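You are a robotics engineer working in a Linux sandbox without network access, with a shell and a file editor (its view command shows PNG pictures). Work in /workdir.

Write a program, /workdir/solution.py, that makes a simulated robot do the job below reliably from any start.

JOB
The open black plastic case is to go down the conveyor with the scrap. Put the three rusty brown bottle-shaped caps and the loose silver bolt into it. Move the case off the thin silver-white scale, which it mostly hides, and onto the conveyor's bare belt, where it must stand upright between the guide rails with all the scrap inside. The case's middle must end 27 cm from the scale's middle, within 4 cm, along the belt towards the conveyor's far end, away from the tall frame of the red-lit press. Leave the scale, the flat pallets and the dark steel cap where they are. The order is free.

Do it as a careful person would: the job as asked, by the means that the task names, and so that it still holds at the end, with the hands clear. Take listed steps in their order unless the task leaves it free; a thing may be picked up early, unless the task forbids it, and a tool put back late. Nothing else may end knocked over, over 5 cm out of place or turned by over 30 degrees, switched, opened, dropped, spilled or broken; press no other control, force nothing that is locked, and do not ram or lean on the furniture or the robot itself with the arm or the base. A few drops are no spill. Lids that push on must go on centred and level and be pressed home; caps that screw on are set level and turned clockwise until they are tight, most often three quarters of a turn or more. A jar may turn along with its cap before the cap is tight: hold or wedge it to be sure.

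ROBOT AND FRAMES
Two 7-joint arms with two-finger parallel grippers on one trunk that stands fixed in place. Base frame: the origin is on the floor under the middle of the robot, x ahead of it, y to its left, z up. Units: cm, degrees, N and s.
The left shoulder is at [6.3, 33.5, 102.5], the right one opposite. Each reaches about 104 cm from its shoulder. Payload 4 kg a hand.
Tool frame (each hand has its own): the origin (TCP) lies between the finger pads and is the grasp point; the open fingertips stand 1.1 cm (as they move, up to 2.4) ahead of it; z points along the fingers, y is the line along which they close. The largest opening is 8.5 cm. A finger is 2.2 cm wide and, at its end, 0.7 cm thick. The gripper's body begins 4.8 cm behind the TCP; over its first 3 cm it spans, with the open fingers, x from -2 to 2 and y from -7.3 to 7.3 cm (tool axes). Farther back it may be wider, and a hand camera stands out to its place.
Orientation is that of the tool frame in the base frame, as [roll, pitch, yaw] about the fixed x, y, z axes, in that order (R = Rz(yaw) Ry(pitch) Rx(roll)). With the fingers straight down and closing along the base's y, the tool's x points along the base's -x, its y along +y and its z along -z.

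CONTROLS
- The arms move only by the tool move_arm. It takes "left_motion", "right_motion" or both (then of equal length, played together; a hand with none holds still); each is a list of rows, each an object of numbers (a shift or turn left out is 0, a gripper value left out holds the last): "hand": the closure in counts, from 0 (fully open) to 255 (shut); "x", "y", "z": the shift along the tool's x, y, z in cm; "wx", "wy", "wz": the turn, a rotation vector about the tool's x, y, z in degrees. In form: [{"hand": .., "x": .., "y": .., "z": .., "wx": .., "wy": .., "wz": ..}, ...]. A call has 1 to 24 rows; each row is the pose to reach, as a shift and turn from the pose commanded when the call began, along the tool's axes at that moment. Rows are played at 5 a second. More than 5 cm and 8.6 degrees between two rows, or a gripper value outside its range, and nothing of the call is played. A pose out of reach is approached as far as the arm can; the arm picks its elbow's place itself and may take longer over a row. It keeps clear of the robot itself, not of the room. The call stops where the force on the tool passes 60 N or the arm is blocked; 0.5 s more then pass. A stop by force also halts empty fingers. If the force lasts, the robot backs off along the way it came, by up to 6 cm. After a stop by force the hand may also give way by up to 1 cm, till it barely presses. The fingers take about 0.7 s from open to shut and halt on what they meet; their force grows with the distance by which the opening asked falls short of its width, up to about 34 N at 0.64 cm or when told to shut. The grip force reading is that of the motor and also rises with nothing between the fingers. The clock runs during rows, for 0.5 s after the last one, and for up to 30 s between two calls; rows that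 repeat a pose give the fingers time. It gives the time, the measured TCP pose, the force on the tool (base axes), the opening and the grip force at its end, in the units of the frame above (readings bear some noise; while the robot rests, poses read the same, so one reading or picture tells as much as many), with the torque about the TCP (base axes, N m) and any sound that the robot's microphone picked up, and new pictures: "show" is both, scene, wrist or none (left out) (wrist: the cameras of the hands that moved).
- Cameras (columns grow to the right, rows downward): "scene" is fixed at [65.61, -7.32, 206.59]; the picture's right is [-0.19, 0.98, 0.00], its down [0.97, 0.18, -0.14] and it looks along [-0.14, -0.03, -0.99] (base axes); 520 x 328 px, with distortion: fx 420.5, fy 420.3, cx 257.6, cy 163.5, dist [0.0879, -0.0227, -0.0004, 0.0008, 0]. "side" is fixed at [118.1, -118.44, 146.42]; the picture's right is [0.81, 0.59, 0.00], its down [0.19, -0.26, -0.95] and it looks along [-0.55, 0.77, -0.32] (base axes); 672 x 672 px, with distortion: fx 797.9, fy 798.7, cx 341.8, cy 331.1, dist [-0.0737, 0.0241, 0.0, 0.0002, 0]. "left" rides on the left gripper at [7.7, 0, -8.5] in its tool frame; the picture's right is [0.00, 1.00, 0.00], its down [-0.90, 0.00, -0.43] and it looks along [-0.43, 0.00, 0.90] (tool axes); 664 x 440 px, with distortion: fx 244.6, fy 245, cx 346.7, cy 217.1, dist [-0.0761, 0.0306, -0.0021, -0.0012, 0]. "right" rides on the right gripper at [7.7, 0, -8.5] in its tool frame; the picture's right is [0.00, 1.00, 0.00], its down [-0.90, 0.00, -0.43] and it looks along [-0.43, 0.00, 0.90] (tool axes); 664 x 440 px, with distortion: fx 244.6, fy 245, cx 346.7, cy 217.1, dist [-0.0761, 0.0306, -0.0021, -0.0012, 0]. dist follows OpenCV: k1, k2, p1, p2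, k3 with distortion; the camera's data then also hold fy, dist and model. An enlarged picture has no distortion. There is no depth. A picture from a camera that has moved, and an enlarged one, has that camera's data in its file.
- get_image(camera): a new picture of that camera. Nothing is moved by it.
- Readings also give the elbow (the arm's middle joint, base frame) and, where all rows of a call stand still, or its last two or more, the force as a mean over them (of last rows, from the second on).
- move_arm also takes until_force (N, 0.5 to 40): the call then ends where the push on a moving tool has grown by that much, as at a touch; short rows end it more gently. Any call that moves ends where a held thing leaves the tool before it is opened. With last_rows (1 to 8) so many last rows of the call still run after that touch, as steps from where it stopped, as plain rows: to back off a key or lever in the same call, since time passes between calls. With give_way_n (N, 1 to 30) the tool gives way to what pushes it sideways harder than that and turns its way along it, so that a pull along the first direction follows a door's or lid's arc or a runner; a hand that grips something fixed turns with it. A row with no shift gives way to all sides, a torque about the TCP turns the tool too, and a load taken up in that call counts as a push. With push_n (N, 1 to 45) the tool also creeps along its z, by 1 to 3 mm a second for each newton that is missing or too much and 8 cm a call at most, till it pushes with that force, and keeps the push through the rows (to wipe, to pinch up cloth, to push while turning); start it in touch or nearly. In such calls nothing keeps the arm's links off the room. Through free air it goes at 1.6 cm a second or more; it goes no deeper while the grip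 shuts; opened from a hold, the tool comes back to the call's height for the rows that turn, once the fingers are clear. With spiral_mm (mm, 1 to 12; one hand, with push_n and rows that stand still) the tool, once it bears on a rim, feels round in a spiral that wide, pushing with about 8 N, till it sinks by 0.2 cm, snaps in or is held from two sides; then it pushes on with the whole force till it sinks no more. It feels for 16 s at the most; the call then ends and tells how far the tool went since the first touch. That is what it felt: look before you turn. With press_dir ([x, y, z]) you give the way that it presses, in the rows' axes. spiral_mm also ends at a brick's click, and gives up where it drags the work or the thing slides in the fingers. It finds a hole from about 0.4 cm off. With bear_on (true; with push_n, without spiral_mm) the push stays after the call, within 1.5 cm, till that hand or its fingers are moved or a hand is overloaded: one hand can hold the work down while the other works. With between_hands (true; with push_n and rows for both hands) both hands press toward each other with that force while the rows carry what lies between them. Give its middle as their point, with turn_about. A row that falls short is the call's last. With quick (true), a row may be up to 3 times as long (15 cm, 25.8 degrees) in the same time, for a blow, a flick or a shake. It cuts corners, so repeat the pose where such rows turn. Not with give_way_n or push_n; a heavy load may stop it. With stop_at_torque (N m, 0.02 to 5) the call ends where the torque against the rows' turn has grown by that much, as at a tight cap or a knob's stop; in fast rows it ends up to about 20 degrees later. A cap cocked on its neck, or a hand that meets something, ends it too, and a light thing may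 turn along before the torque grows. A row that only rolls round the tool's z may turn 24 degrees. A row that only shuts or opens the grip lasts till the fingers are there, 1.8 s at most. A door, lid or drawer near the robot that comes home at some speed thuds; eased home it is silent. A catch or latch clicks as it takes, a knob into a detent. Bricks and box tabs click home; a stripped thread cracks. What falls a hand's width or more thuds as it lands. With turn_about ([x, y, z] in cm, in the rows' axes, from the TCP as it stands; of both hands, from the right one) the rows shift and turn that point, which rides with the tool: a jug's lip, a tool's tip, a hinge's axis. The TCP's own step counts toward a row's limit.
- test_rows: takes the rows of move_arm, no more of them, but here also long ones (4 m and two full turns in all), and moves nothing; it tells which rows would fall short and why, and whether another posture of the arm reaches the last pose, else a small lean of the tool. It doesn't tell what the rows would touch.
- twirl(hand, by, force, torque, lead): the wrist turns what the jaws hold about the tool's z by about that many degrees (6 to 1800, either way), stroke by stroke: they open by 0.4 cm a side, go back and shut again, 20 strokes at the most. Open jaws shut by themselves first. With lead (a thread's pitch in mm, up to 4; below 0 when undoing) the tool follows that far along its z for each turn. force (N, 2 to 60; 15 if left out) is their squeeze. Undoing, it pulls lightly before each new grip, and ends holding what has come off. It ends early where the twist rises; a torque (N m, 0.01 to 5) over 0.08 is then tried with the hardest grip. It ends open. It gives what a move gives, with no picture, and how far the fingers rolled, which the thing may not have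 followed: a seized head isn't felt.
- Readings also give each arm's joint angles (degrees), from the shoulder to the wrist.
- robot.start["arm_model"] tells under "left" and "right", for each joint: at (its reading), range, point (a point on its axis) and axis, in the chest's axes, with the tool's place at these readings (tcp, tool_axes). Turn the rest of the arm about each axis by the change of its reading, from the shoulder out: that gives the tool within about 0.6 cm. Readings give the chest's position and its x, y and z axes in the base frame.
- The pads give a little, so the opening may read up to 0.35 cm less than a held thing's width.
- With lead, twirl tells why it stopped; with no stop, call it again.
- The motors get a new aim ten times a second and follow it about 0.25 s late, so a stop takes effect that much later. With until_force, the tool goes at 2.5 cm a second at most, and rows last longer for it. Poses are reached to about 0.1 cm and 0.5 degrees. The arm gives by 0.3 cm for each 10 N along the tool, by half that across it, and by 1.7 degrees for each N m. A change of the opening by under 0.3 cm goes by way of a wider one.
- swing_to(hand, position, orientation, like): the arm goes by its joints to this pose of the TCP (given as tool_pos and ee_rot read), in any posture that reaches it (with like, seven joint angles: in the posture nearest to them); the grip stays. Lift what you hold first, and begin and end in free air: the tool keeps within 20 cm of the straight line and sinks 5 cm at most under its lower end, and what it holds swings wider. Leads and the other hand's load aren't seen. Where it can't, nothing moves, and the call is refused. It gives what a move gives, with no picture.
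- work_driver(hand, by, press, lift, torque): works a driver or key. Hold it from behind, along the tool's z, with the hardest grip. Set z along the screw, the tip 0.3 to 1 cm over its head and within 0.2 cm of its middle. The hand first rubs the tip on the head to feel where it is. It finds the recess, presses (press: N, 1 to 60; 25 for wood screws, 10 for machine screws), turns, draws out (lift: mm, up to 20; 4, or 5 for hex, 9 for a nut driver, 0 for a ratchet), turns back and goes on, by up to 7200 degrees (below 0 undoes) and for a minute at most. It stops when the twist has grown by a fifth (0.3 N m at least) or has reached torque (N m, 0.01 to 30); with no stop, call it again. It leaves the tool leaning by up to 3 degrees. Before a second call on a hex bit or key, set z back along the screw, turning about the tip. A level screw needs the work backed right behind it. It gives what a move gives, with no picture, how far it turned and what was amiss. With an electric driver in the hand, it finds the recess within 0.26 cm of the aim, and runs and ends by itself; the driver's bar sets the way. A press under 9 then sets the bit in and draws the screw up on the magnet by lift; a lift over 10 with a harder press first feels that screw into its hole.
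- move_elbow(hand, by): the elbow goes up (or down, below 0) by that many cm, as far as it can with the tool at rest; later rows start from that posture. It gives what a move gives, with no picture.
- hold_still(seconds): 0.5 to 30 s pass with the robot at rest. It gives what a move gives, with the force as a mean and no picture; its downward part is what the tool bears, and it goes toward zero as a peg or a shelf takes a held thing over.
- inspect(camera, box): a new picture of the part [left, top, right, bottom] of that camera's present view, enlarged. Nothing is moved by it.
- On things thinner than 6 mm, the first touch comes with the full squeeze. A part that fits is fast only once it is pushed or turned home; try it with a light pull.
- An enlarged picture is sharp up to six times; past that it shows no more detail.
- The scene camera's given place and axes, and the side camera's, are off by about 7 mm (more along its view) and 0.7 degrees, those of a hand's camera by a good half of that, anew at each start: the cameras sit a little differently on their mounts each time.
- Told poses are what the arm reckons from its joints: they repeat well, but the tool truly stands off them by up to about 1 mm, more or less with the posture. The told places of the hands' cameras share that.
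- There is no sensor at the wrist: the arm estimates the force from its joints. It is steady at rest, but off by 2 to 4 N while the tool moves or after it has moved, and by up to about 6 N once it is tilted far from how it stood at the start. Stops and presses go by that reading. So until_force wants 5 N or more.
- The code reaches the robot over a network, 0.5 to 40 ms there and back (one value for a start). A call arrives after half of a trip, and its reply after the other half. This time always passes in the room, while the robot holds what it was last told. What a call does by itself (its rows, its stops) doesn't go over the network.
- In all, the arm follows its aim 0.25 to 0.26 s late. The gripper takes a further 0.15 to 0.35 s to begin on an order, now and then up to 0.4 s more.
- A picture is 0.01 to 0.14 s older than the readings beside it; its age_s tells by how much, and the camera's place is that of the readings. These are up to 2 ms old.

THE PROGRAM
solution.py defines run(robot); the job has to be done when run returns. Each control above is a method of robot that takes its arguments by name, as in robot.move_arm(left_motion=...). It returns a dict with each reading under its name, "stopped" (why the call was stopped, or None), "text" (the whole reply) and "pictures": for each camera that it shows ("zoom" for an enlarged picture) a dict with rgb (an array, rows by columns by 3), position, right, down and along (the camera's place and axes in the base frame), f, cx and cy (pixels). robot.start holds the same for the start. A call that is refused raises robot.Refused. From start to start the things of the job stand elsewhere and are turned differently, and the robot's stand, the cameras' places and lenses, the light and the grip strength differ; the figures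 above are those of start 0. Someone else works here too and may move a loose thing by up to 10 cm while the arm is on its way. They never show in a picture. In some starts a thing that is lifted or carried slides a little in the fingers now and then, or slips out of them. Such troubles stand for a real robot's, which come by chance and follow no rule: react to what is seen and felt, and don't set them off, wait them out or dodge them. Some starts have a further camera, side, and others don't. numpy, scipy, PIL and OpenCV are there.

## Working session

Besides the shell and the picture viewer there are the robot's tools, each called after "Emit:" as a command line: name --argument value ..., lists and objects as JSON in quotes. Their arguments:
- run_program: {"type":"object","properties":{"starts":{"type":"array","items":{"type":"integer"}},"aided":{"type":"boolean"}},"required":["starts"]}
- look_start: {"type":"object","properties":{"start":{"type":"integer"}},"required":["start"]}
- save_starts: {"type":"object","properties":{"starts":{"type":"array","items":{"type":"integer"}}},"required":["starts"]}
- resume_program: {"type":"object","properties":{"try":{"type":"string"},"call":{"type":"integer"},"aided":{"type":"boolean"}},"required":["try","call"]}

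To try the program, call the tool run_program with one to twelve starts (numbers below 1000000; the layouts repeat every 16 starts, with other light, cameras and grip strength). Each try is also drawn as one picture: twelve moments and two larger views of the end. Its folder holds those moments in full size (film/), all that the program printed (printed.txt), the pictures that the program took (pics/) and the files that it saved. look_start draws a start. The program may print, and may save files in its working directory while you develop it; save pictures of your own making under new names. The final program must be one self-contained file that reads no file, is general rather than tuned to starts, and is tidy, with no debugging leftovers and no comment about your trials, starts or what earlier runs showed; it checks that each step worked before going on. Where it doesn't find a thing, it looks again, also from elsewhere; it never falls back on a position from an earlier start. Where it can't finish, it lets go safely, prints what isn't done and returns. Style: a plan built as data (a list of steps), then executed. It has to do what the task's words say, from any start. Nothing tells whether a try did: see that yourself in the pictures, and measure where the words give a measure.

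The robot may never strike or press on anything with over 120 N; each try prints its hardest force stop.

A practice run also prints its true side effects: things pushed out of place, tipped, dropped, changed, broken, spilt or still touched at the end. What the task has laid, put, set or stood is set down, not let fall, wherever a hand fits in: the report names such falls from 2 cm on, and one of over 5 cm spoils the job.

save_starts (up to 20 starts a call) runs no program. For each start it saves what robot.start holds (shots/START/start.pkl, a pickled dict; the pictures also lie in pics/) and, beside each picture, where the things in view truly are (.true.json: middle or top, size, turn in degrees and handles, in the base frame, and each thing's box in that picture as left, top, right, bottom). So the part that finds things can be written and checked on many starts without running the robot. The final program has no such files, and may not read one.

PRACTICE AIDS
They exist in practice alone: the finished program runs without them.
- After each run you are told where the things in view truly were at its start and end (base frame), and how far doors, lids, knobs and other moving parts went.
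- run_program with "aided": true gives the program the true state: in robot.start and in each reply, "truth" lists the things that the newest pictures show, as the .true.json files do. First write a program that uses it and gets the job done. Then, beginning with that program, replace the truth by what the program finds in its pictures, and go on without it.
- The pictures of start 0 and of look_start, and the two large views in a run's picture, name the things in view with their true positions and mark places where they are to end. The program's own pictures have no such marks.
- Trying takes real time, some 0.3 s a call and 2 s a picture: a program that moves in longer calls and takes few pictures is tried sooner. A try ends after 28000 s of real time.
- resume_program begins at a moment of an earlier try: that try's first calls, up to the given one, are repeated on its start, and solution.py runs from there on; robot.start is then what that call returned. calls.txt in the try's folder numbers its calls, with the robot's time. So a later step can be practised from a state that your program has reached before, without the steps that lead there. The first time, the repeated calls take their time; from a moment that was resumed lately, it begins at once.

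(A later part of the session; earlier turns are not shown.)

```bash
cd /workdir && ls && cat build.sh && wc -l src/* && cat src/p1_head.py src/p2_view.py src/p3_world.py
```

```text
ba.pkl
ba.py
build.sh
cal.pkl
dbg.py
e1.py
e2.py
e3.py
exp_lib.py
pics
runs
shots
solution.py
src
start0
t_cal.py
t_fix.py
t_plan.py
t_scene.py
t_sec.py
tl.py
util.py
v
cd /workdir; if [ "$1" = clean ]; then cat src/p*.py > solution.py; else cat src/p*.py dbg.py > solution.py; fi; python3 -c "import solution"
   42 src/p1_head.py
  180 src/p2_view.py
  181 src/p3_world.py
  107 src/p4_find.py
  150 src/p5_parts.py
  159 src/p6_arm.py
  219 src/p7_plan.py
  312 src/p8_job.py
 1350 total
"""Puts the scrap into the open case and moves the case off the scale, along the conveyor.

The scene camera finds the conveyor and the case roughly; the hand cameras, calibrated on their own
finger pads, measure everything closely. From that model a plan is built as a list of steps and then
executed. Each step looks before it acts and checks its result; after a surprise the robot looks
over the belt again and plans anew. Lengths are in cm, angles in degrees.
"""

import copy
from dataclasses import dataclass, field, replace

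import cv2
import numpy as np
from scipy import ndimage
from scipy.optimize import least_squares
from scipy.spatial.transform import Rotation

# The conveyor's frame has x across the belt and y along it, towards the far end.
BELT_Z, BELT_HALF = 83.5, 13.0
RAIL_X, RAIL_UP, RAIL_RADIUS = 15.0, 6.7, 0.6
CASE_HALF, CASE_HEIGHT, WALL = np.array([10.25, 10.95]), 13.5, 0.4
SCALE_HALF, SCALE_HEIGHT = np.array([8.5, 11.0]), 1.8
PALLET_HALF, PALLET_HEIGHT, PIN_RADIUS, PIN_HEIGHT = np.array([10.0, 6.0]), 2.0, 1.4, 5.5
CAP_RADIUS, CAP_BODY, CAP_HEIGHT = 1.82, 5.0, 7.8
CAP_PROFILE = ((0.0, CAP_RADIUS), (CAP_BODY, CAP_RADIUS), (5.9, 1.4), (CAP_HEIGHT, 0.72))
BOLT_HALF, BOLT_RADIUS, BOLT_HEAD = 2.9, 0.5, 0.87
CAP_COUNT = 3
GOAL_DISTANCE = 27.0

OPEN, WALL_OPENING, LET_GO = 8.5, 4.0, 1.2
HOVER, CASE_LIFT = 6.5, 3.0
RIM_CLEAR = 0.55
ROUNDS = 10
HAND_LENGTH, UPPER_ARM, FOREARM = 31.0, 42.07, 31.4
FINGERS_DOWN = np.diag([1.0, -1.0, -1.0])
UP = np.array([0.0, 0.0, 1.0])
CAMERA_AT = np.array([7.68, 0.0, -8.43])
CAMERA_AXES = np.array([[0, 1, 0], [-0.9027, 0, -0.4303], [-0.4303, 0, 0.9027]]).T


class Setback(Exception):
    """A step didn't go as planned."""


# ---------------------------------------------------------------- geometry

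def wrap(degrees, period=360.0):
    return (degrees + period / 2) % period - period / 2


def heading(vector):
    return np.degrees(np.arctan2(vector[..., 1], vector[..., 0]))


def length(vectors):
    return np.linalg.norm(vectors, axis=-1)


def grid(*ranges):
    """All combinations of the given values, one in each row."""
    return np.stack(np.meshgrid(*ranges, indexing="ij"), -1).reshape(-1, len(ranges)).astype(float)


def span(half, step):
    """Values from -half to half."""
    return np.linspace(-half, half, 2 * int(round(half / step)) + 1)


class Place:
    """A level frame: a point in the base frame and a heading."""

    def __init__(self, at, yaw=0.0):
        self.at, self.yaw = np.array(at, float), float(yaw)
        c, s = np.cos(np.radians(yaw)), np.sin(np.radians(yaw))
        self.axes = np.array([[c, -s, 0], [s, c, 0], [0, 0, 1]])

    def out(self, points):
        return np.asarray(points, float) @ self.axes.T + self.at

    def into(self, points):
        return (np.asarray(points, float) - self.at) @ self.axes

    def moved(self, x=0.0, y=0.0, yaw=0.0, z=0.0):
        return Place(self.out([x, y, z]), self.yaw + yaw)

    def at_height(self, z):
        return Place([*self.at[:2], z], self.yaw)


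# ---------------------------------------------------------------- pictures

class View:
    """A picture together with the camera that took it."""

    def __init__(self, picture):
        self.rgb = picture["rgb"]
        self.origin = np.array(picture["position"], float)
        self.axes = np.array([picture["right"], picture["down"], picture["along"]], float).T
        self.focal = np.array([picture["f"], picture.get("fy", picture["f"])])
        self.centre = np.array([picture["cx"], picture["cy"]])
        self.lens = np.array(picture.get("dist", np.zeros(5)), float)
        self.tone = np.log(cv2.GaussianBlur(self.rgb.astype(np.float32), (0, 0), 0.7) + 12)
        self.grey = self.tone.mean(2)
        self.clear = np.ones(self.grey.shape, np.float32)

    def corrected(self, error):
        """The same picture with the camera shifted and turned along its own axes."""
        view = copy.copy(self)
        view.origin = self.origin + self.axes @ error[:3]
        view.axes = self.axes @ Rotation.from_rotvec(error[3:], degrees=True).as_matrix()
        return view

    def masked(self, keep):
        view = copy.copy(self)
        view.clear = self.clear * keep
        return view

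    def blueness(self):
        """The same view, with blue counting as bright and red as dark."""
        view = copy.copy(self)
        view.grey = 2 * cv2.blur(self.tone[..., 2] - self.tone[..., 0], (3, 3))
        return view

    def paint(self, image, points, value):
        """Fills the outline of a convex body, given by points, in an image of this view's size."""
        points = points[(points - self.origin) @ self.axes[:, 2] > 0.5]
        if len(points) > 2:
            cv2.fillConvexPoly(image, cv2.convexHull(np.round(self.pixels(points)).astype(np.int32)), float(value))

    def pixels(self, points):
        local = (np.asarray(points, float) - self.origin) @ self.axes
        depth = np.maximum(local[..., 2], 0.1)
        x, y = np.clip(local[..., 0] / depth, -3, 3), np.clip(local[..., 1] / depth, -3, 3)
        k1, k2, p1, p2, k3 = self.lens
        r2 = x * x + y * y
        gain = 1 + r2 * (k1 + r2 * (k2 + r2 * k3))
        bent = [x * gain + 2 * p1 * x * y + p2 * (r2 + 2 * x * x), y * gain + p1 * (r2 + 2 * y * y) + 2 * p2 * x * y]
        return np.stack(bent, -1) * self.focal + self.centre

    def points(self, pixels, z):
        """Where the rays through these pixels meet the level z."""
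        matrix = np.array([[self.focal[0], 0, self.centre[0]], [0, self.focal[1], self.centre[1]], [0, 0, 1]])
        flat = cv2.undistortPoints(np.asarray(pixels, float).reshape(-1, 1, 2), matrix, self.lens)[:, 0]
        rays = np.c_[flat, np.ones(len(flat))] @ self.axes.T
        return self.origin + rays * ((z - self.origin[2]) / np.minimum(rays[:, 2], -0.01))[:, None]


def sample(image, pixels):
    """The image's values at a 2-D array of pixels, zero outside of it."""
    return cv2.remap(image, pixels.astype(np.float32), None, cv2.INTER_LINEAR)


def contrast(view, pixels, normals, gap):
    """The step in brightness across edge pixels, zero where it can't be seen."""
    ahead, behind = pixels + gap * normals, pixels - gap * normals
    seen = (sample(view.clear, ahead) > 0.99) & (sample(view.clear, behind) > 0.99)
    return (sample(view.grey, ahead) - sample(view.grey, behind)) * seen


class Outline:
    """Straight edges of a model, cut into short pieces of a few points each.

    An edge is (start, end, side, signed); if signed, the side points to where the picture is brighter.
    """

    def __init__(self, edges, piece):
        points, runs, sides, signed = [], [], [], []
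        for start, end, side, known in edges:
            run = np.subtract(end, start)
            count = max(1, int(round(length(run) / piece)))
            shares = (np.arange(count * 5).reshape(count, 5, 1) + 0.5) / (count * 5)
            points += list(start + shares * run)
            runs += [run / length(run)] * count
            sides += [side] * count
            signed += [known] * count
        self.points, self.signed = np.array(points), np.array(signed)
        self.runs, self.sides = np.array(runs)[:, None], np.array(sides, float)[:, None]

    def drawn(self, view, place):
        """The pixels of the points, and the normals of the edges there."""
        pixels = view.pixels(place.out(self.points))
        run = view.pixels(place.out(self.points + 0.05 * self.runs)) - pixels
        side = view.pixels(place.out(self.points + 0.05 * self.sides)) - pixels
        normals = run[..., ::-1] * [1, -1] / (length(run)[..., None] + 1e-9)
        return pixels, normals * np.sign((normals * side).sum(-1, keepdims=True))

    def in_sight(self, view, place):
        return sample(view.clear, view.pixels(place.out(self.points))).mean()

    def scores(self, view, place, shifts, gap=1.5, full=0.15):
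        """The share of the edges that shows in the view, for each shift of the model in its own axes."""
        normals = self.drawn(view, place)[1].reshape(1, -1, 2)
        pixels = view.pixels(place.out(self.points.reshape(1, -1, 3) + np.asarray(shifts)[:, None]))
        steps = contrast(view, pixels, normals, gap).reshape(len(pixels), -1, 5).mean(2)
        return np.tanh(np.where(self.signed, steps, abs(steps)) / full).mean(1)

    def fit(self, setting, spread, reaches=(4, 2.5, 1.5)):
        """The parameters that lay the edges on those in the pictures.

        setting(parameters) gives a (view, place) for each picture; spread is the parameters' likely size.
        """
        spread = np.array(spread, float)
        best = np.zeros(len(spread))
        for reach in reaches:
            offsets, marks = span(reach, 0.125), []
            for view, place in setting(best):
                pixels, normals = self.drawn(view, place)
                across = normals.reshape(1, -1, 2)
                steps = contrast(view, pixels.reshape(1, -1, 2) + offsets[:, None, None] * across, across, 0.7)
                steps = steps.reshape(len(offsets), -1, 5).mean(2)
                steps = np.where(self.signed, steps, abs(steps))
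                found = offsets[steps.argmax(0)]
                weights = np.clip(steps.max(0) / 0.08 - 0.2, 0, 1) * (abs(found) < reach)
                marks.append((pixels + found[:, None, None] * normals, normals, weights))

            def misses(parameters):
                rows = [((view.pixels(place.out(self.points)) - aims) * normals).sum(2).mean(1) * weights / 0.5
                        for (view, place), (aims, normals, weights) in zip(setting(parameters), marks)]
                return np.concatenate(rows + [parameters / spread])

            best = least_squares(misses, best, loss="cauchy", f_scale=1.5, x_scale=spread, xtol=1e-3).x
        return best


# ---------------------------------------------------------------- the model of the room and the hand

def box_points(half, low, high):
    """Points along the level edges of an upright box."""
    steps = span(1, 0.5)
    return np.r_[grid(steps, [-1, 1], [low, high]), grid([-1, 1], steps, [low, high])] * [*half, 1]


def round_points(profile):
    """Points on an upright turned body, from its (height, radius) pairs."""
    angles = np.radians(np.arange(0, 360, 15))
    return np.array([(r * np.cos(a), r * np.sin(a), z) for z, r in profile for a in angles])


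def prism_distance(sideways, z, low, high):
    """The distance from an upright body, given that from its outline."""
    upward = np.maximum(z - high, low - z)
    return np.hypot(np.maximum(sideways, 0), np.maximum(upward, 0)) + np.minimum(np.maximum(sideways, upward), 0)


def outline_distance(local, half):
    """The distance from a rectangle, negative inside it."""
    return prism_distance(abs(local[..., 0]) - half[0], local[..., 1], -half[1], half[1])


CAP_STANDING = round_points(CAP_PROFILE)
CAP_LYING = CAP_STANDING[:, [2, 0, 1]] + [-CAP_HEIGHT / 2, 0, CAP_RADIUS]
HANDLE = box_points((5.2, 1.2), 10.4, 12.4) - [0, CASE_HALF[1] + 0.9, 0]
BALL = np.array([p / length(p) for p in grid(*[(-1, 0, 1)] * 3) if p.any()])


@dataclass(eq=False)
class Part:
    """A cap or the bolt. Its place is on the support under its middle; a lying part points along x."""
    kind: str
    place: Place
    standing: bool = False

    @property
    def at(self):
        return self.place.at

    @property
    def middle(self):
        return self.at + UP * (CAP_HEIGHT / 2 if self.standing else BOLT_HEAD if self.kind == "bolt" else CAP_RADIUS)

    def near(self, other):
        """Whether a grip that was chosen for the other sighting of this part still suits it."""
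        aligned = self.standing or abs(wrap(self.place.yaw - other.place.yaw, 180 if self.kind == "bolt" else 360)) < 13
        return self.standing == other.standing and aligned and length(self.at - other.at) < 0.7

    def followed(self, other, pose):
        """A tool pose that was chosen for the other sighting, moved along to this one."""
        return pose + np.r_[self.at - other.at, 0 if self.standing else wrap(self.place.yaw - other.place.yaw, 180), 0, 0]

    def balls(self):
        """Centres and radii of balls that fill the part."""
        if self.kind == "bolt":
            return self.place.out(grid(span(2.3, 1.15), [0], [BOLT_HEAD])), np.array([0.87, 0.55, 0.55, 0.55, 0.87])
        along, radii = np.array([1.82, 3.1, 4.4, 7.1]), np.array([CAP_RADIUS] * 3 + [0.75])
        local = grid([0], [0], along) if self.standing else grid(along - CAP_HEIGHT / 2, [0], [CAP_RADIUS])
        return self.place.out(local), radii

    def distance(self, points):
        x, y, z = np.moveaxis(self.place.into(points), -1, 0)
        if self.kind == "bolt":
            return prism_distance(np.hypot(y, z - BOLT_HEAD) - BOLT_HEAD, x, -BOLT_HALF, BOLT_HALF)
        out, along = (np.hypot(x, y), z) if self.standing else (np.hypot(y, z - CAP_RADIUS), x + CAP_HEIGHT / 2)
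        return np.minimum(prism_distance(out - CAP_RADIUS, along, 0, CAP_BODY + 0.6),
                          prism_distance(out - 0.8, along, 0, CAP_HEIGHT))


@dataclass
class World:
    """What is known of the belt: loose is the scrap outside the case, stowed the scrap in it."""
    belt: Place
    case: Place
    scale: Place = None
    pallets: list = field(default_factory=list)
    loose: list = field(default_factory=list)
    stowed: list = field(default_factory=list)
    others: list = field(default_factory=list)

    def slabs(self):
        scale = [(self.scale, SCALE_HALF, SCALE_HEIGHT)] if self.scale else []
        return scale + [(pallet, PALLET_HALF, PALLET_HEIGHT) for pallet in self.pallets]

    def in_case(self, point):
        return outline_distance(self.case.into(point), CASE_HALF) < 0

    def support(self, point):
        """The height of the surface under a point."""
        if self.in_case(point):
            return self.case.at[2] + WALL
        return BELT_Z + max([0] + [top for place, half, top in self.slabs() if outline_distance(place.into(point), half) < 0])

    def without(self, part):
        return replace(self, loose=[p for p in self.loose if p is not part], stowed=[p for p in self.stowed if p is not part])

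    def with_case_at(self, case):
        """The same world with the case and its contents elsewhere."""
        stowed = [replace(p, place=Place(case.out(self.case.into(p.at)), p.place.yaw + case.yaw - self.case.yaw))
                  for p in self.stowed]
        return replace(self, case=case, stowed=stowed)

    def case_distance(self, points):
        local = self.case.into(points)
        walls = abs(outline_distance(local, CASE_HALF) + WALL / 2) - WALL / 2
        handle = outline_distance(local + [0, CASE_HALF[1] + 0.9, 0], (5, 0.9))
        return np.minimum(prism_distance(walls, local[..., 2], 0, CASE_HEIGHT), prism_distance(handle, local[..., 2], 10.4, 12.4))

    def distance(self, points, above=BELT_Z, case=True):
        """The distance from everything that rises over the given height."""
        x, _, z = np.moveaxis(self.belt.into(points), -1, 0)
        gaps = [np.hypot(abs(x) - RAIL_X, z - RAIL_UP) - RAIL_RADIUS]
        gaps += [self.case_distance(points)] if case else []
        corners = points.reshape(-1, 3)[:, :2].min(0), points.reshape(-1, 3)[:, :2].max(0)

        def near(place, reach):
            return length(np.clip(place.at[:2], *corners) - place.at[:2]) < reach

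        for place, half, top in self.slabs():
            if near(place, 20):
                local = place.into(points)
                if BELT_Z + top > above + 0.5:
                    gaps.append(prism_distance(outline_distance(local, half), local[..., 2], 0, top))
                if place is not self.scale:
                    gaps.append(prism_distance(length(local[..., :2]) - PIN_RADIUS, local[..., 2], 0, PIN_HEIGHT))
        gaps += [part.distance(points) for part in self.loose + self.stowed + self.others if near(part.place, 12)]
        return np.min(gaps, 0)


def fingertip(opening):
    """How far the fingertips stand ahead of the TCP."""
    return np.sqrt(5.7 ** 2 - (opening / 2 - 0.55) ** 2) - 3.27


def hand_balls(opening):
    """Centres in the tool frame and radii of balls that fill the hand and wrist."""
    y, tip = opening / 2, fingertip(opening)
    knuckle, elbow = np.array([y + 2.35, tip - 4.9]), np.array([5.25 + 0.1 * opening, -6.2 - 0.3 * opening])
    quarter = [(0.73, y + 0.37, tip - 0.37, 0.4), (0.9, y + 0.95, tip - 4.5, 0.9), (1.05, y / 2 + 1.1, tip / 2 - 6.1, 0.9)]
    quarter += [(0.45, y + 0.68, tip - back, 0.7) for back in (1.2, 2.2, 3.2)]
    quarter += [(0.6, *(knuckle + share * (elbow - knuckle)), 0.95) for share in (0, 0.33, 0.67, 1)]
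    quarter += [(2.7, 1.1, -11, 1.05), (1.1, 2.7, -11, 1.05)]
    half = [(sx * x, *rest) for x, *rest in quarter for sx in (-1, 1)]
    half += [(0, 0.8, -6.8, 2.05), (0, 2.3, -8.4, 2.05), (-4.5, 0.9, -8.9, 1.15), (-4.5, 0.9, -10.9, 1.15), (6.3, 3, -14.9, 1.6)]
    balls = [(x, sy * y, z, r) for x, y, z, r in half for sy in (-1, 1)]
    balls += [(8.2, 0, -9.8, 1.95), (5.3, 0, -11.6, 1), (6.3, 0, -14.9, 1.6), (0, 0, -31, 5)]
    balls = np.array(balls + [(0, 0, z, 3.9) for z in (-13.2, -16, -19.5, -23, -26.5)])
    return balls[:, :3], balls[:, 3]


def surfaces(view, world):
    """For each pixel the height of the plain surface that the model shows there, or zero."""
    levels, belt = np.zeros(view.grey.shape, np.float32), world.belt
    stretches = [belt.moved(y=belt.into(view.origin)[1] + y) for y in span(96, 12)]
    for stretch in stretches:
        view.paint(levels, stretch.out(box_points((BELT_HALF - 0.3, 6), 0, 0)), BELT_Z)
    for place, half, top in world.slabs():
        view.paint(levels, place.out(box_points(half + 0.4, 0, top)), 0)
        view.paint(levels, place.out(box_points(half - 0.7, top, top)), BELT_Z + top)
    if world.scale:
        display = world.scale.moved(y=SCALE_HALF[1] - 2)
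        view.paint(levels, display.out(box_points((SCALE_HALF[0], 2.4), SCALE_HEIGHT, SCALE_HEIGHT)), 0)
    for pallet in world.pallets:
        view.paint(levels, pallet.out(round_points([(z, PIN_RADIUS + 0.7) for z in (PALLET_HEIGHT, PIN_HEIGHT)])), 0)
    for other in world.others:
        view.paint(levels, other.place.out(CAP_STANDING * [1.4, 1.4, 1.05]), 0)
    for stretch in stretches:
        for x in (-RAIL_X, RAIL_X):
            view.paint(levels, stretch.moved(x).out(box_points((0.85, 6), RAIL_UP - 0.5, RAIL_UP + 0.5)), 0)
    case, mouth, floor = world.case, np.zeros_like(levels), np.zeros_like(levels)
    view.paint(levels, case.out(box_points(CASE_HALF + 0.3, 0, CASE_HEIGHT)), 0)
    view.paint(levels, case.out(HANDLE), 0)
    view.paint(mouth, case.out(box_points(CASE_HALF - WALL - 0.3, CASE_HEIGHT, CASE_HEIGHT)), 1)
    view.paint(floor, case.out(box_points(CASE_HALF - WALL, WALL, WALL)), 1)
    levels[mouth * floor > 0] = case.at[2] + WALL
    return levels * (view.clear > 0)
```

```bash
cd /workdir && cat src/p4_find.py src/p5_parts.py
```

```text
# ---------------------------------------------------------------- finding the fixtures

def rectangle(half, z, brighter=0, corner=0.3):
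    """The edges of a level rectangle; brighter is 1 for outside, -1 for inside and 0 for unknown."""
    x, y = half
    side = brighter or 1
    return [edge for s in (-1, 1) for edge in (
        ((s * x, corner - y, z), (s * x, y - corner, z), (s * side, 0, 0), bool(brighter)),
        ((corner - x, s * y, z), (x - corner, s * y, z), (0, s * side, 0), bool(brighter)))]


PADS = Outline([edge for s in (-1, 1) for edge in (
    ((1.1, s * 4.43, -2.5), (1.1, s * 4.43, 0.7), (0, s, 0), True),
    ((1.1, s * 4.99, -2.5), (1.1, s * 4.99, -0.4), (0, -s, 0), True),
    ((-1.1, s * 4.3, -2.4), (-1.1, s * 4.3, 0.6), (-1, 0, 0), True),
    ((-0.8, s * 4.3, 1.12), (0.8, s * 4.3, 1.12), (0, 0, 1), True),
    ((0.75, s * 4.5, -2.65), (0.75, s * 4.7, -2.65), (1, 0, 0), True),
    ((0.75, s * 4.7, -2.65), (0.75, s * 4.9, -2.65), (1, 0, 0), True))], 0.6)
BELT_EDGES = Outline([((s * x, -70, z), (s * x, 70, z), (s * side, 0, 0), True) for s in (-1, 1)
                      for x, z, side in ((BELT_HALF, 0.2, 1), (14.6, 0.3, -1), (15.4, 0.3, 1))], 14)
CASE_RIM = Outline(rectangle(CASE_HALF, CASE_HEIGHT) + rectangle(CASE_HALF - WALL, CASE_HEIGHT, 1), 3)
PALLET_TOP = Outline(rectangle(PALLET_HALF, PALLET_HEIGHT, -1), 3)
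SCALE_TOP = Outline(rectangle(SCALE_HALF - 0.1, SCALE_HEIGHT - 0.2, corner=2), 3)
SCALE_END = Outline([((-7, SCALE_HALF[1] - 0.1, 1.4), (7, SCALE_HALF[1] - 0.1, 1.4), (0, -1, 0), True)]
                    + [((s * 7.3, 10.8, 1.5), (s * 8.4, 9.6, 1.5), (0, -1, 0), True) for s in (-1, 1)], 1.5)
NO_SHIFT = np.zeros((1, 3))


def mount_error(pictures):
    """How a hand's camera sits off its given place, from its pictures of the open finger pads."""
    views, tool = [View(picture) for picture in pictures], Place([0, 0, 0])
    for view in views:
        view.origin, view.axes = CAMERA_AT, CAMERA_AXES
    shifts = grid(*[span(1.5, 0.15)] * 3)
    scores = sum(PADS.scores(view, tool, shifts, gap=3, full=0.4) for view in views)
    rough = np.r_[-shifts[scores.argmax()] @ CAMERA_AXES, 0, 0, 0]
    return rough + PADS.fit(lambda change: [(view.corrected(rough + change), tool) for view in views], [0.5] * 3 + [0.3] * 3)


def locate(outline, views, near, across, along, turns=(0,), step=0.25):
    """The place around near where the outline shows best in the views, and its score there."""
    shifts, best = grid(span(across, step), span(along, step), [0]), (-np.inf, near)
    for yaw in turns:
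        place = near.moved(yaw=yaw)
        scores = sum(outline.scores(view, place, shifts) for view in views)
        if scores.max() > best[0]:
            best = scores.max(), place.moved(*shifts[scores.argmax(), :2])
    change = outline.fit(lambda c: [(view, best[1].moved(*c)) for view in views], [1, 1, 3], reaches=(3, 2))
    place = best[1].moved(*change)
    return place, max(outline.scores(view, place, NO_SHIFT)[0] / max(outline.in_sight(view, place), 0.4) for view in views)


def warmth(view):
    """From -1 to 1, how much redder each pixel is than the picture's middle colour: the belt is brownish."""
    redness = view.tone[..., 0] - view.tone[..., 1:].mean(2)
    return np.tanh((cv2.blur(redness, (3, 3)) - np.median(redness) - 0.045) / 0.03)


def find_belt(view):
    """The conveyor's frame from the scene picture, with x pointing away from the robot."""
    shifts, surface = grid(np.arange(30, 105, 0.5), [0], [0]), grid(span(11, 5.5), span(70, 7), [0])
    warm, best = warmth(view), (-np.inf, None)
    for yaw in np.arange(-120.0, 121.0):
        place = Place([0, 0, BELT_Z], yaw)
        scores = (BELT_EDGES.scores(view, place, shifts, full=0.3)
                  + sample(warm, view.pixels(place.out(surface + shifts[:, None]))).mean(1))
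        if scores.max() > best[0]:
            best = scores.max(), place.moved(shifts[scores.argmax(), 0])
    return refit_belt([view], best[1], 2.0)


def refit_belt(views, belt, across):
    place, score = locate(BELT_EDGES, views, belt, across, 0, span(1.5, 0.3), step=0.2)
    return place.moved(y=place.into(belt.at)[1]), score


def spot_case(view, belt):
    """The case's rough place in the scene picture: the dark patch on the belt with a square rim."""
    place = belt.moved(z=SCALE_HEIGHT)
    shifts = grid(span(5, 0.5), span(80, 0.5), [0])
    mouth = view.pixels(place.out(grid(span(9, 3), span(10, 1), [CASE_HEIGHT]) + shifts[:, None]))
    dark = np.tanh((np.median(view.grey) - view.grey - 0.1) / 0.2)
    scores = CASE_RIM.scores(view, place, shifts) + 0.3 * sample(dark - warmth(view), mouth).mean(1)
    return place.moved(*shifts[scores.argmax(), :2]), scores.max()


def find_pallets(views, world):
    """The pallets that the views show from above: lighter or bluer than the belt."""
    belt, seen = world.belt, []
    for view in views:
        view = view.masked(surfaces(view, replace(world, pallets=[])) == BELT_Z)
        place = belt.moved(y=belt.into(view.origin)[1])
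        shifts = grid(span(5, 0.33), span(36, 0.33), [0])
        for shown in (view, view.blueness()):
            scores = PALLET_TOP.scores(shown, place, shifts, gap=2, full=0.25)
            scores[abs(shifts[:, 1] - place.into(world.case.at)[1]) < CASE_HALF[1] + PALLET_HALF[1]] = 0
            while scores.max() > 0.3:
                shift = shifts[scores.argmax()]
                seen.append((scores.max() - abs(shift[1]) / 150, shown, place.moved(*shift[:2])))
                scores[abs(shifts[:, 1] - shift[1]) < 2 * PALLET_HALF[1] + 1] = 0
    pallets = []
    for _, view, place in sorted(seen, key=lambda entry: -entry[0]):
        if all(abs(other.into(place.at)[1]) > 2 * PALLET_HALF[1] + 1 for other in pallets):
            pallets.append(locate(PALLET_TOP, [view], place, 0.5, 0.5, span(4, 2))[0])
    return pallets


# ---------------------------------------------------------------- finding the scrap

COMPASS = round_points([(0, 1)])[:, :2]
CELL = 0.2


def rust(view):
    red, green, blue = np.moveaxis(view.tone, 2, 0)
    return (red - green > 0.2) & (red - blue > 0.27)


def olive(view):
    red, green, blue = np.moveaxis(view.tone, 2, 0)
    return (green - blue > 0.1) & (green - red > 0) & (view.grey < np.log(120))


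def blobs(mask):
    """The outlines of a mask's patches."""
    mask = cv2.morphologyEx(mask.astype(np.uint8), cv2.MORPH_OPEN, np.ones((3, 3), np.uint8))
    mask = cv2.morphologyEx(mask, cv2.MORPH_CLOSE, np.ones((3, 3), np.uint8))
    outlines = cv2.findContours(mask, cv2.RETR_EXTERNAL, cv2.CHAIN_APPROX_NONE)[0]
    return [outline[:, 0].astype(float) for outline in outlines if cv2.contourArea(outline) > 25]


def fit_cap(view, world, blob, shown, levels=None):
    """The standing or lying cap whose silhouette fits the blob best, its misfit in cm and its hidden share."""
    reach = blob @ COMPASS.T
    extent = reach.max(0) + 0.2
    cut = sample(shown, (blob[reach.argmax(0)] + 3 * COMPASS)[None])[0] < 0.5
    centre, fits = (blob.min(0) + blob.max(0)) / 2, []
    for standing, shape, height in ((True, CAP_STANDING, CAP_HEIGHT / 2), (False, CAP_LYING, CAP_RADIUS)):
        for level in levels or {world.support(view.points(centre, BELT_Z + up + height)[0]) for up in (-1, 1, 3)}:
            flat = view.points(blob, level + height)[:, :2]
            middle, yaw = flat.mean(0), heading(np.linalg.eigh(np.cov(flat.T))[1][:, 1])
            per_pixel = (np.r_[middle, level + height] - view.origin) @ view.axes[:, 2] / view.focal[0]

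            def misses(pose):
                drawn = view.pixels(Place([pose[0], pose[1], level], pose[2]).out(shape))
                over = ((drawn @ COMPASS.T).max(0) - extent) * per_pixel
                return np.where(cut & (over > 0), 0.05 * over, over)

            for start in (0,) if standing else (yaw, yaw + 180):
                fit = least_squares(misses, [*middle, start], loss="soft_l1", f_scale=0.1, x_scale=[1, 1, 20], max_nfev=12)
                cap = Part("cap", Place([*fit.x[:2], level], fit.x[2]), standing)
                fits.append((abs(fit.fun).mean() + 0.03 * abs(world.support(cap.at) - level) + 0.02 * (not standing), cap))
    misfit, cap = min(fits, key=lambda entry: entry[0])
    return cap, misfit, cut.mean()


def mouth_of(view, case):
    """The pixels that look into the case."""
    mouth = np.zeros_like(view.clear)
    view.paint(mouth, case.out(box_points(CASE_HALF, CASE_HEIGHT, CASE_HEIGHT)), 1)
    return mouth > 0


def find_caps(views, world, colour=rust):
    """The caps on the conveyor outside the case, the most surely seen first."""
    seen = []
    for view in views:
        shown = view.clear.copy()
        view.paint(shown, world.case.out(box_points(CASE_HALF, 0, CASE_HEIGHT)), 0)
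        view.paint(shown, world.case.out(HANDLE), 0)
        for blob in blobs(colour(view) & (view.clear > 0) & ~mouth_of(view, world.case)):
            rough = view.points(blob.mean(0), BELT_Z + 4)[0]
            slant = length((rough - view.origin)[:2]) / (view.origin[2] - rough[2])
            if abs(world.belt.into(rough)[0]) < RAIL_X + 3 and slant < 1.3:
                cap, misfit, hidden = fit_cap(view, world, blob, shown)
                if misfit < 0.35 and hidden < 0.6 and not world.in_case(cap.at):
                    seen.append((misfit + 0.5 * hidden + 0.2 * slant + length(rough - view.origin) / 300, cap, view, blob))
    caps = []
    for _, cap, view, blob in sorted(seen, key=lambda entry: entry[0]):
        ray = np.concatenate([view.points(blob.mean(0), BELT_Z + up) for up in range(1, 10)])
        if all(length(cap.at - other.at) > 3.3 and other.distance(ray).min() > 0.5 for other in caps):
            caps.append(cap)
    return caps


def find_stowed_caps(view, world):
    """The caps in the case: those that still stand where they were put, and any others."""
    rusty = rust(view) & mouth_of(view, world.case)
    shown, caps = view.clear * mouth_of(view, world.case), []
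    for cap in (part for part in world.stowed if part.kind == "cap"):
        shape, drawn = cap.place.out(CAP_STANDING if cap.standing else CAP_LYING), np.zeros_like(shown)
        view.paint(drawn, shape, 1)
        covered = rusty[(drawn * view.clear > 0) & mouth_of(view, world.case)]
        if covered.size < 0.3 * drawn.sum() or covered.mean() > 0.6:
            caps.append(cap)
            view.paint(shown, (shape[:, None] + 0.5 * BALL).reshape(-1, 3), 0)
    for blob in blobs(rusty & (shown > 0)):
        flat = view.points(blob, world.case.at[2] + 3)[:, :2].astype(np.float32)
        if cv2.contourArea(flat) > 5:
            caps.append(fit_cap(view, world, blob, shown, {world.case.at[2] + WALL})[0])
    return caps[:CAP_COUNT]


def bolt_marks(yaw):
    """Kernels that average over three stretches of a bolt, over both its flanks and beyond both its ends."""
    x, y, _ = Place([0, 0, 0], yaw).into(grid(span(5, CELL), span(5, CELL), [0])).T
    bars = ((-1.95, 0, 0.95, 0.45), (0, 0, 1, 0.45), (1.95, 0, 0.95, 0.45),
            (0, -1.6, 2.9, 0.4), (0, 1.6, 2.9, 0.4), (-3.8, 0, 0.7, 0.5), (3.8, 0, 0.7, 0.5))
    marks = [np.clip((hx - abs(x - cx)) / CELL + 0.5, 0, 1) * np.clip((hy - abs(y - cy)) / CELL + 0.5, 0, 1)
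             for cx, cy, hx, hy in bars]
    return [mark / mark.sum() for mark in marks]


BOLT_YAWS = np.arange(0, 180, 4)
BOLT_MARKS = np.array([bolt_marks(yaw) for yaw in BOLT_YAWS], np.float32)


def best_streak(view, levels, level, area, half):
    """The most bolt-like streak on one level within a rectangle, as a score from 0 to 1 and a bolt."""
    xs, ys = span(half[0], CELL), span(half[1], CELL)
    points = area.at_height(level + BOLT_HEAD).out(grid(xs, ys, [0])).reshape(len(xs), -1, 3)
    pixels = view.pixels(points)
    valid = sample((levels == level).astype(np.float32), pixels) > 0.99
    if valid.sum() < 200:
        return 0.0, None
    grey = np.clip((sample(view.grey, pixels) - 2.45) * 80, 0, 255).astype(np.uint8)
    nearest = tuple(ndimage.distance_transform_edt(~valid, return_distances=False, return_indices=True))
    smooth = cv2.blur(grey * valid.astype(np.float32), (21, 21)) / (cv2.blur(valid.astype(np.float32), (21, 21)) + 1e-6)
    ground = cv2.medianBlur(np.where(valid, grey, smooth[nearest]).astype(np.uint8), 21)
    odd = (grey.astype(np.float32) - ground) / 80
    odd = np.tanh(np.maximum(np.maximum(odd, -0.6 * odd) - 0.03, 0) / 0.25) * valid
    likely = cv2.blur(odd, (5, 5)) > 0.25
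    if not likely.any():
        return 0.0, None
    size = len(span(5, CELL))
    patches = np.lib.stride_tricks.sliding_window_view(np.pad(odd, size // 2), (size, size))[likely]
    means = np.tensordot(BOLT_MARKS, patches.reshape(len(patches), -1), (2, 1)).swapaxes(0, 1)
    scores = (means[:3].min(0) + means[:3].mean(0) - means[3:5].sum(0) - means[5:].max(0)) / 2
    yaw, spot = np.unravel_index(scores.argmax(), scores.shape)
    return float(scores.max()), Part("bolt", Place([*points[likely][spot, :2], level], area.yaw + BOLT_YAWS[yaw]))


def bolt_sightings(views, world, area=None, half=(BELT_HALF + 1, 28)):
    """Bolt-like streaks on the plain surfaces within a rectangle (or else under each camera), the best first."""
    seen = []
    for view in views:
        levels = surfaces(view, world)
        levels[cv2.dilate(rust(view).astype(np.uint8), np.ones((5, 5), np.uint8)) > 0] = 0
        place = area or world.belt.moved(y=world.belt.into(view.origin)[1])
        seen += [best_streak(view, levels, level, place, half) for level in np.unique(levels) if level]
    return sorted((entry for entry in seen if entry[1]), key=lambda entry: -entry[0])


def find_bolt(*where):
    return next((bolt for score, bolt in bolt_sightings(*where) if score > 0.3), None)
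```

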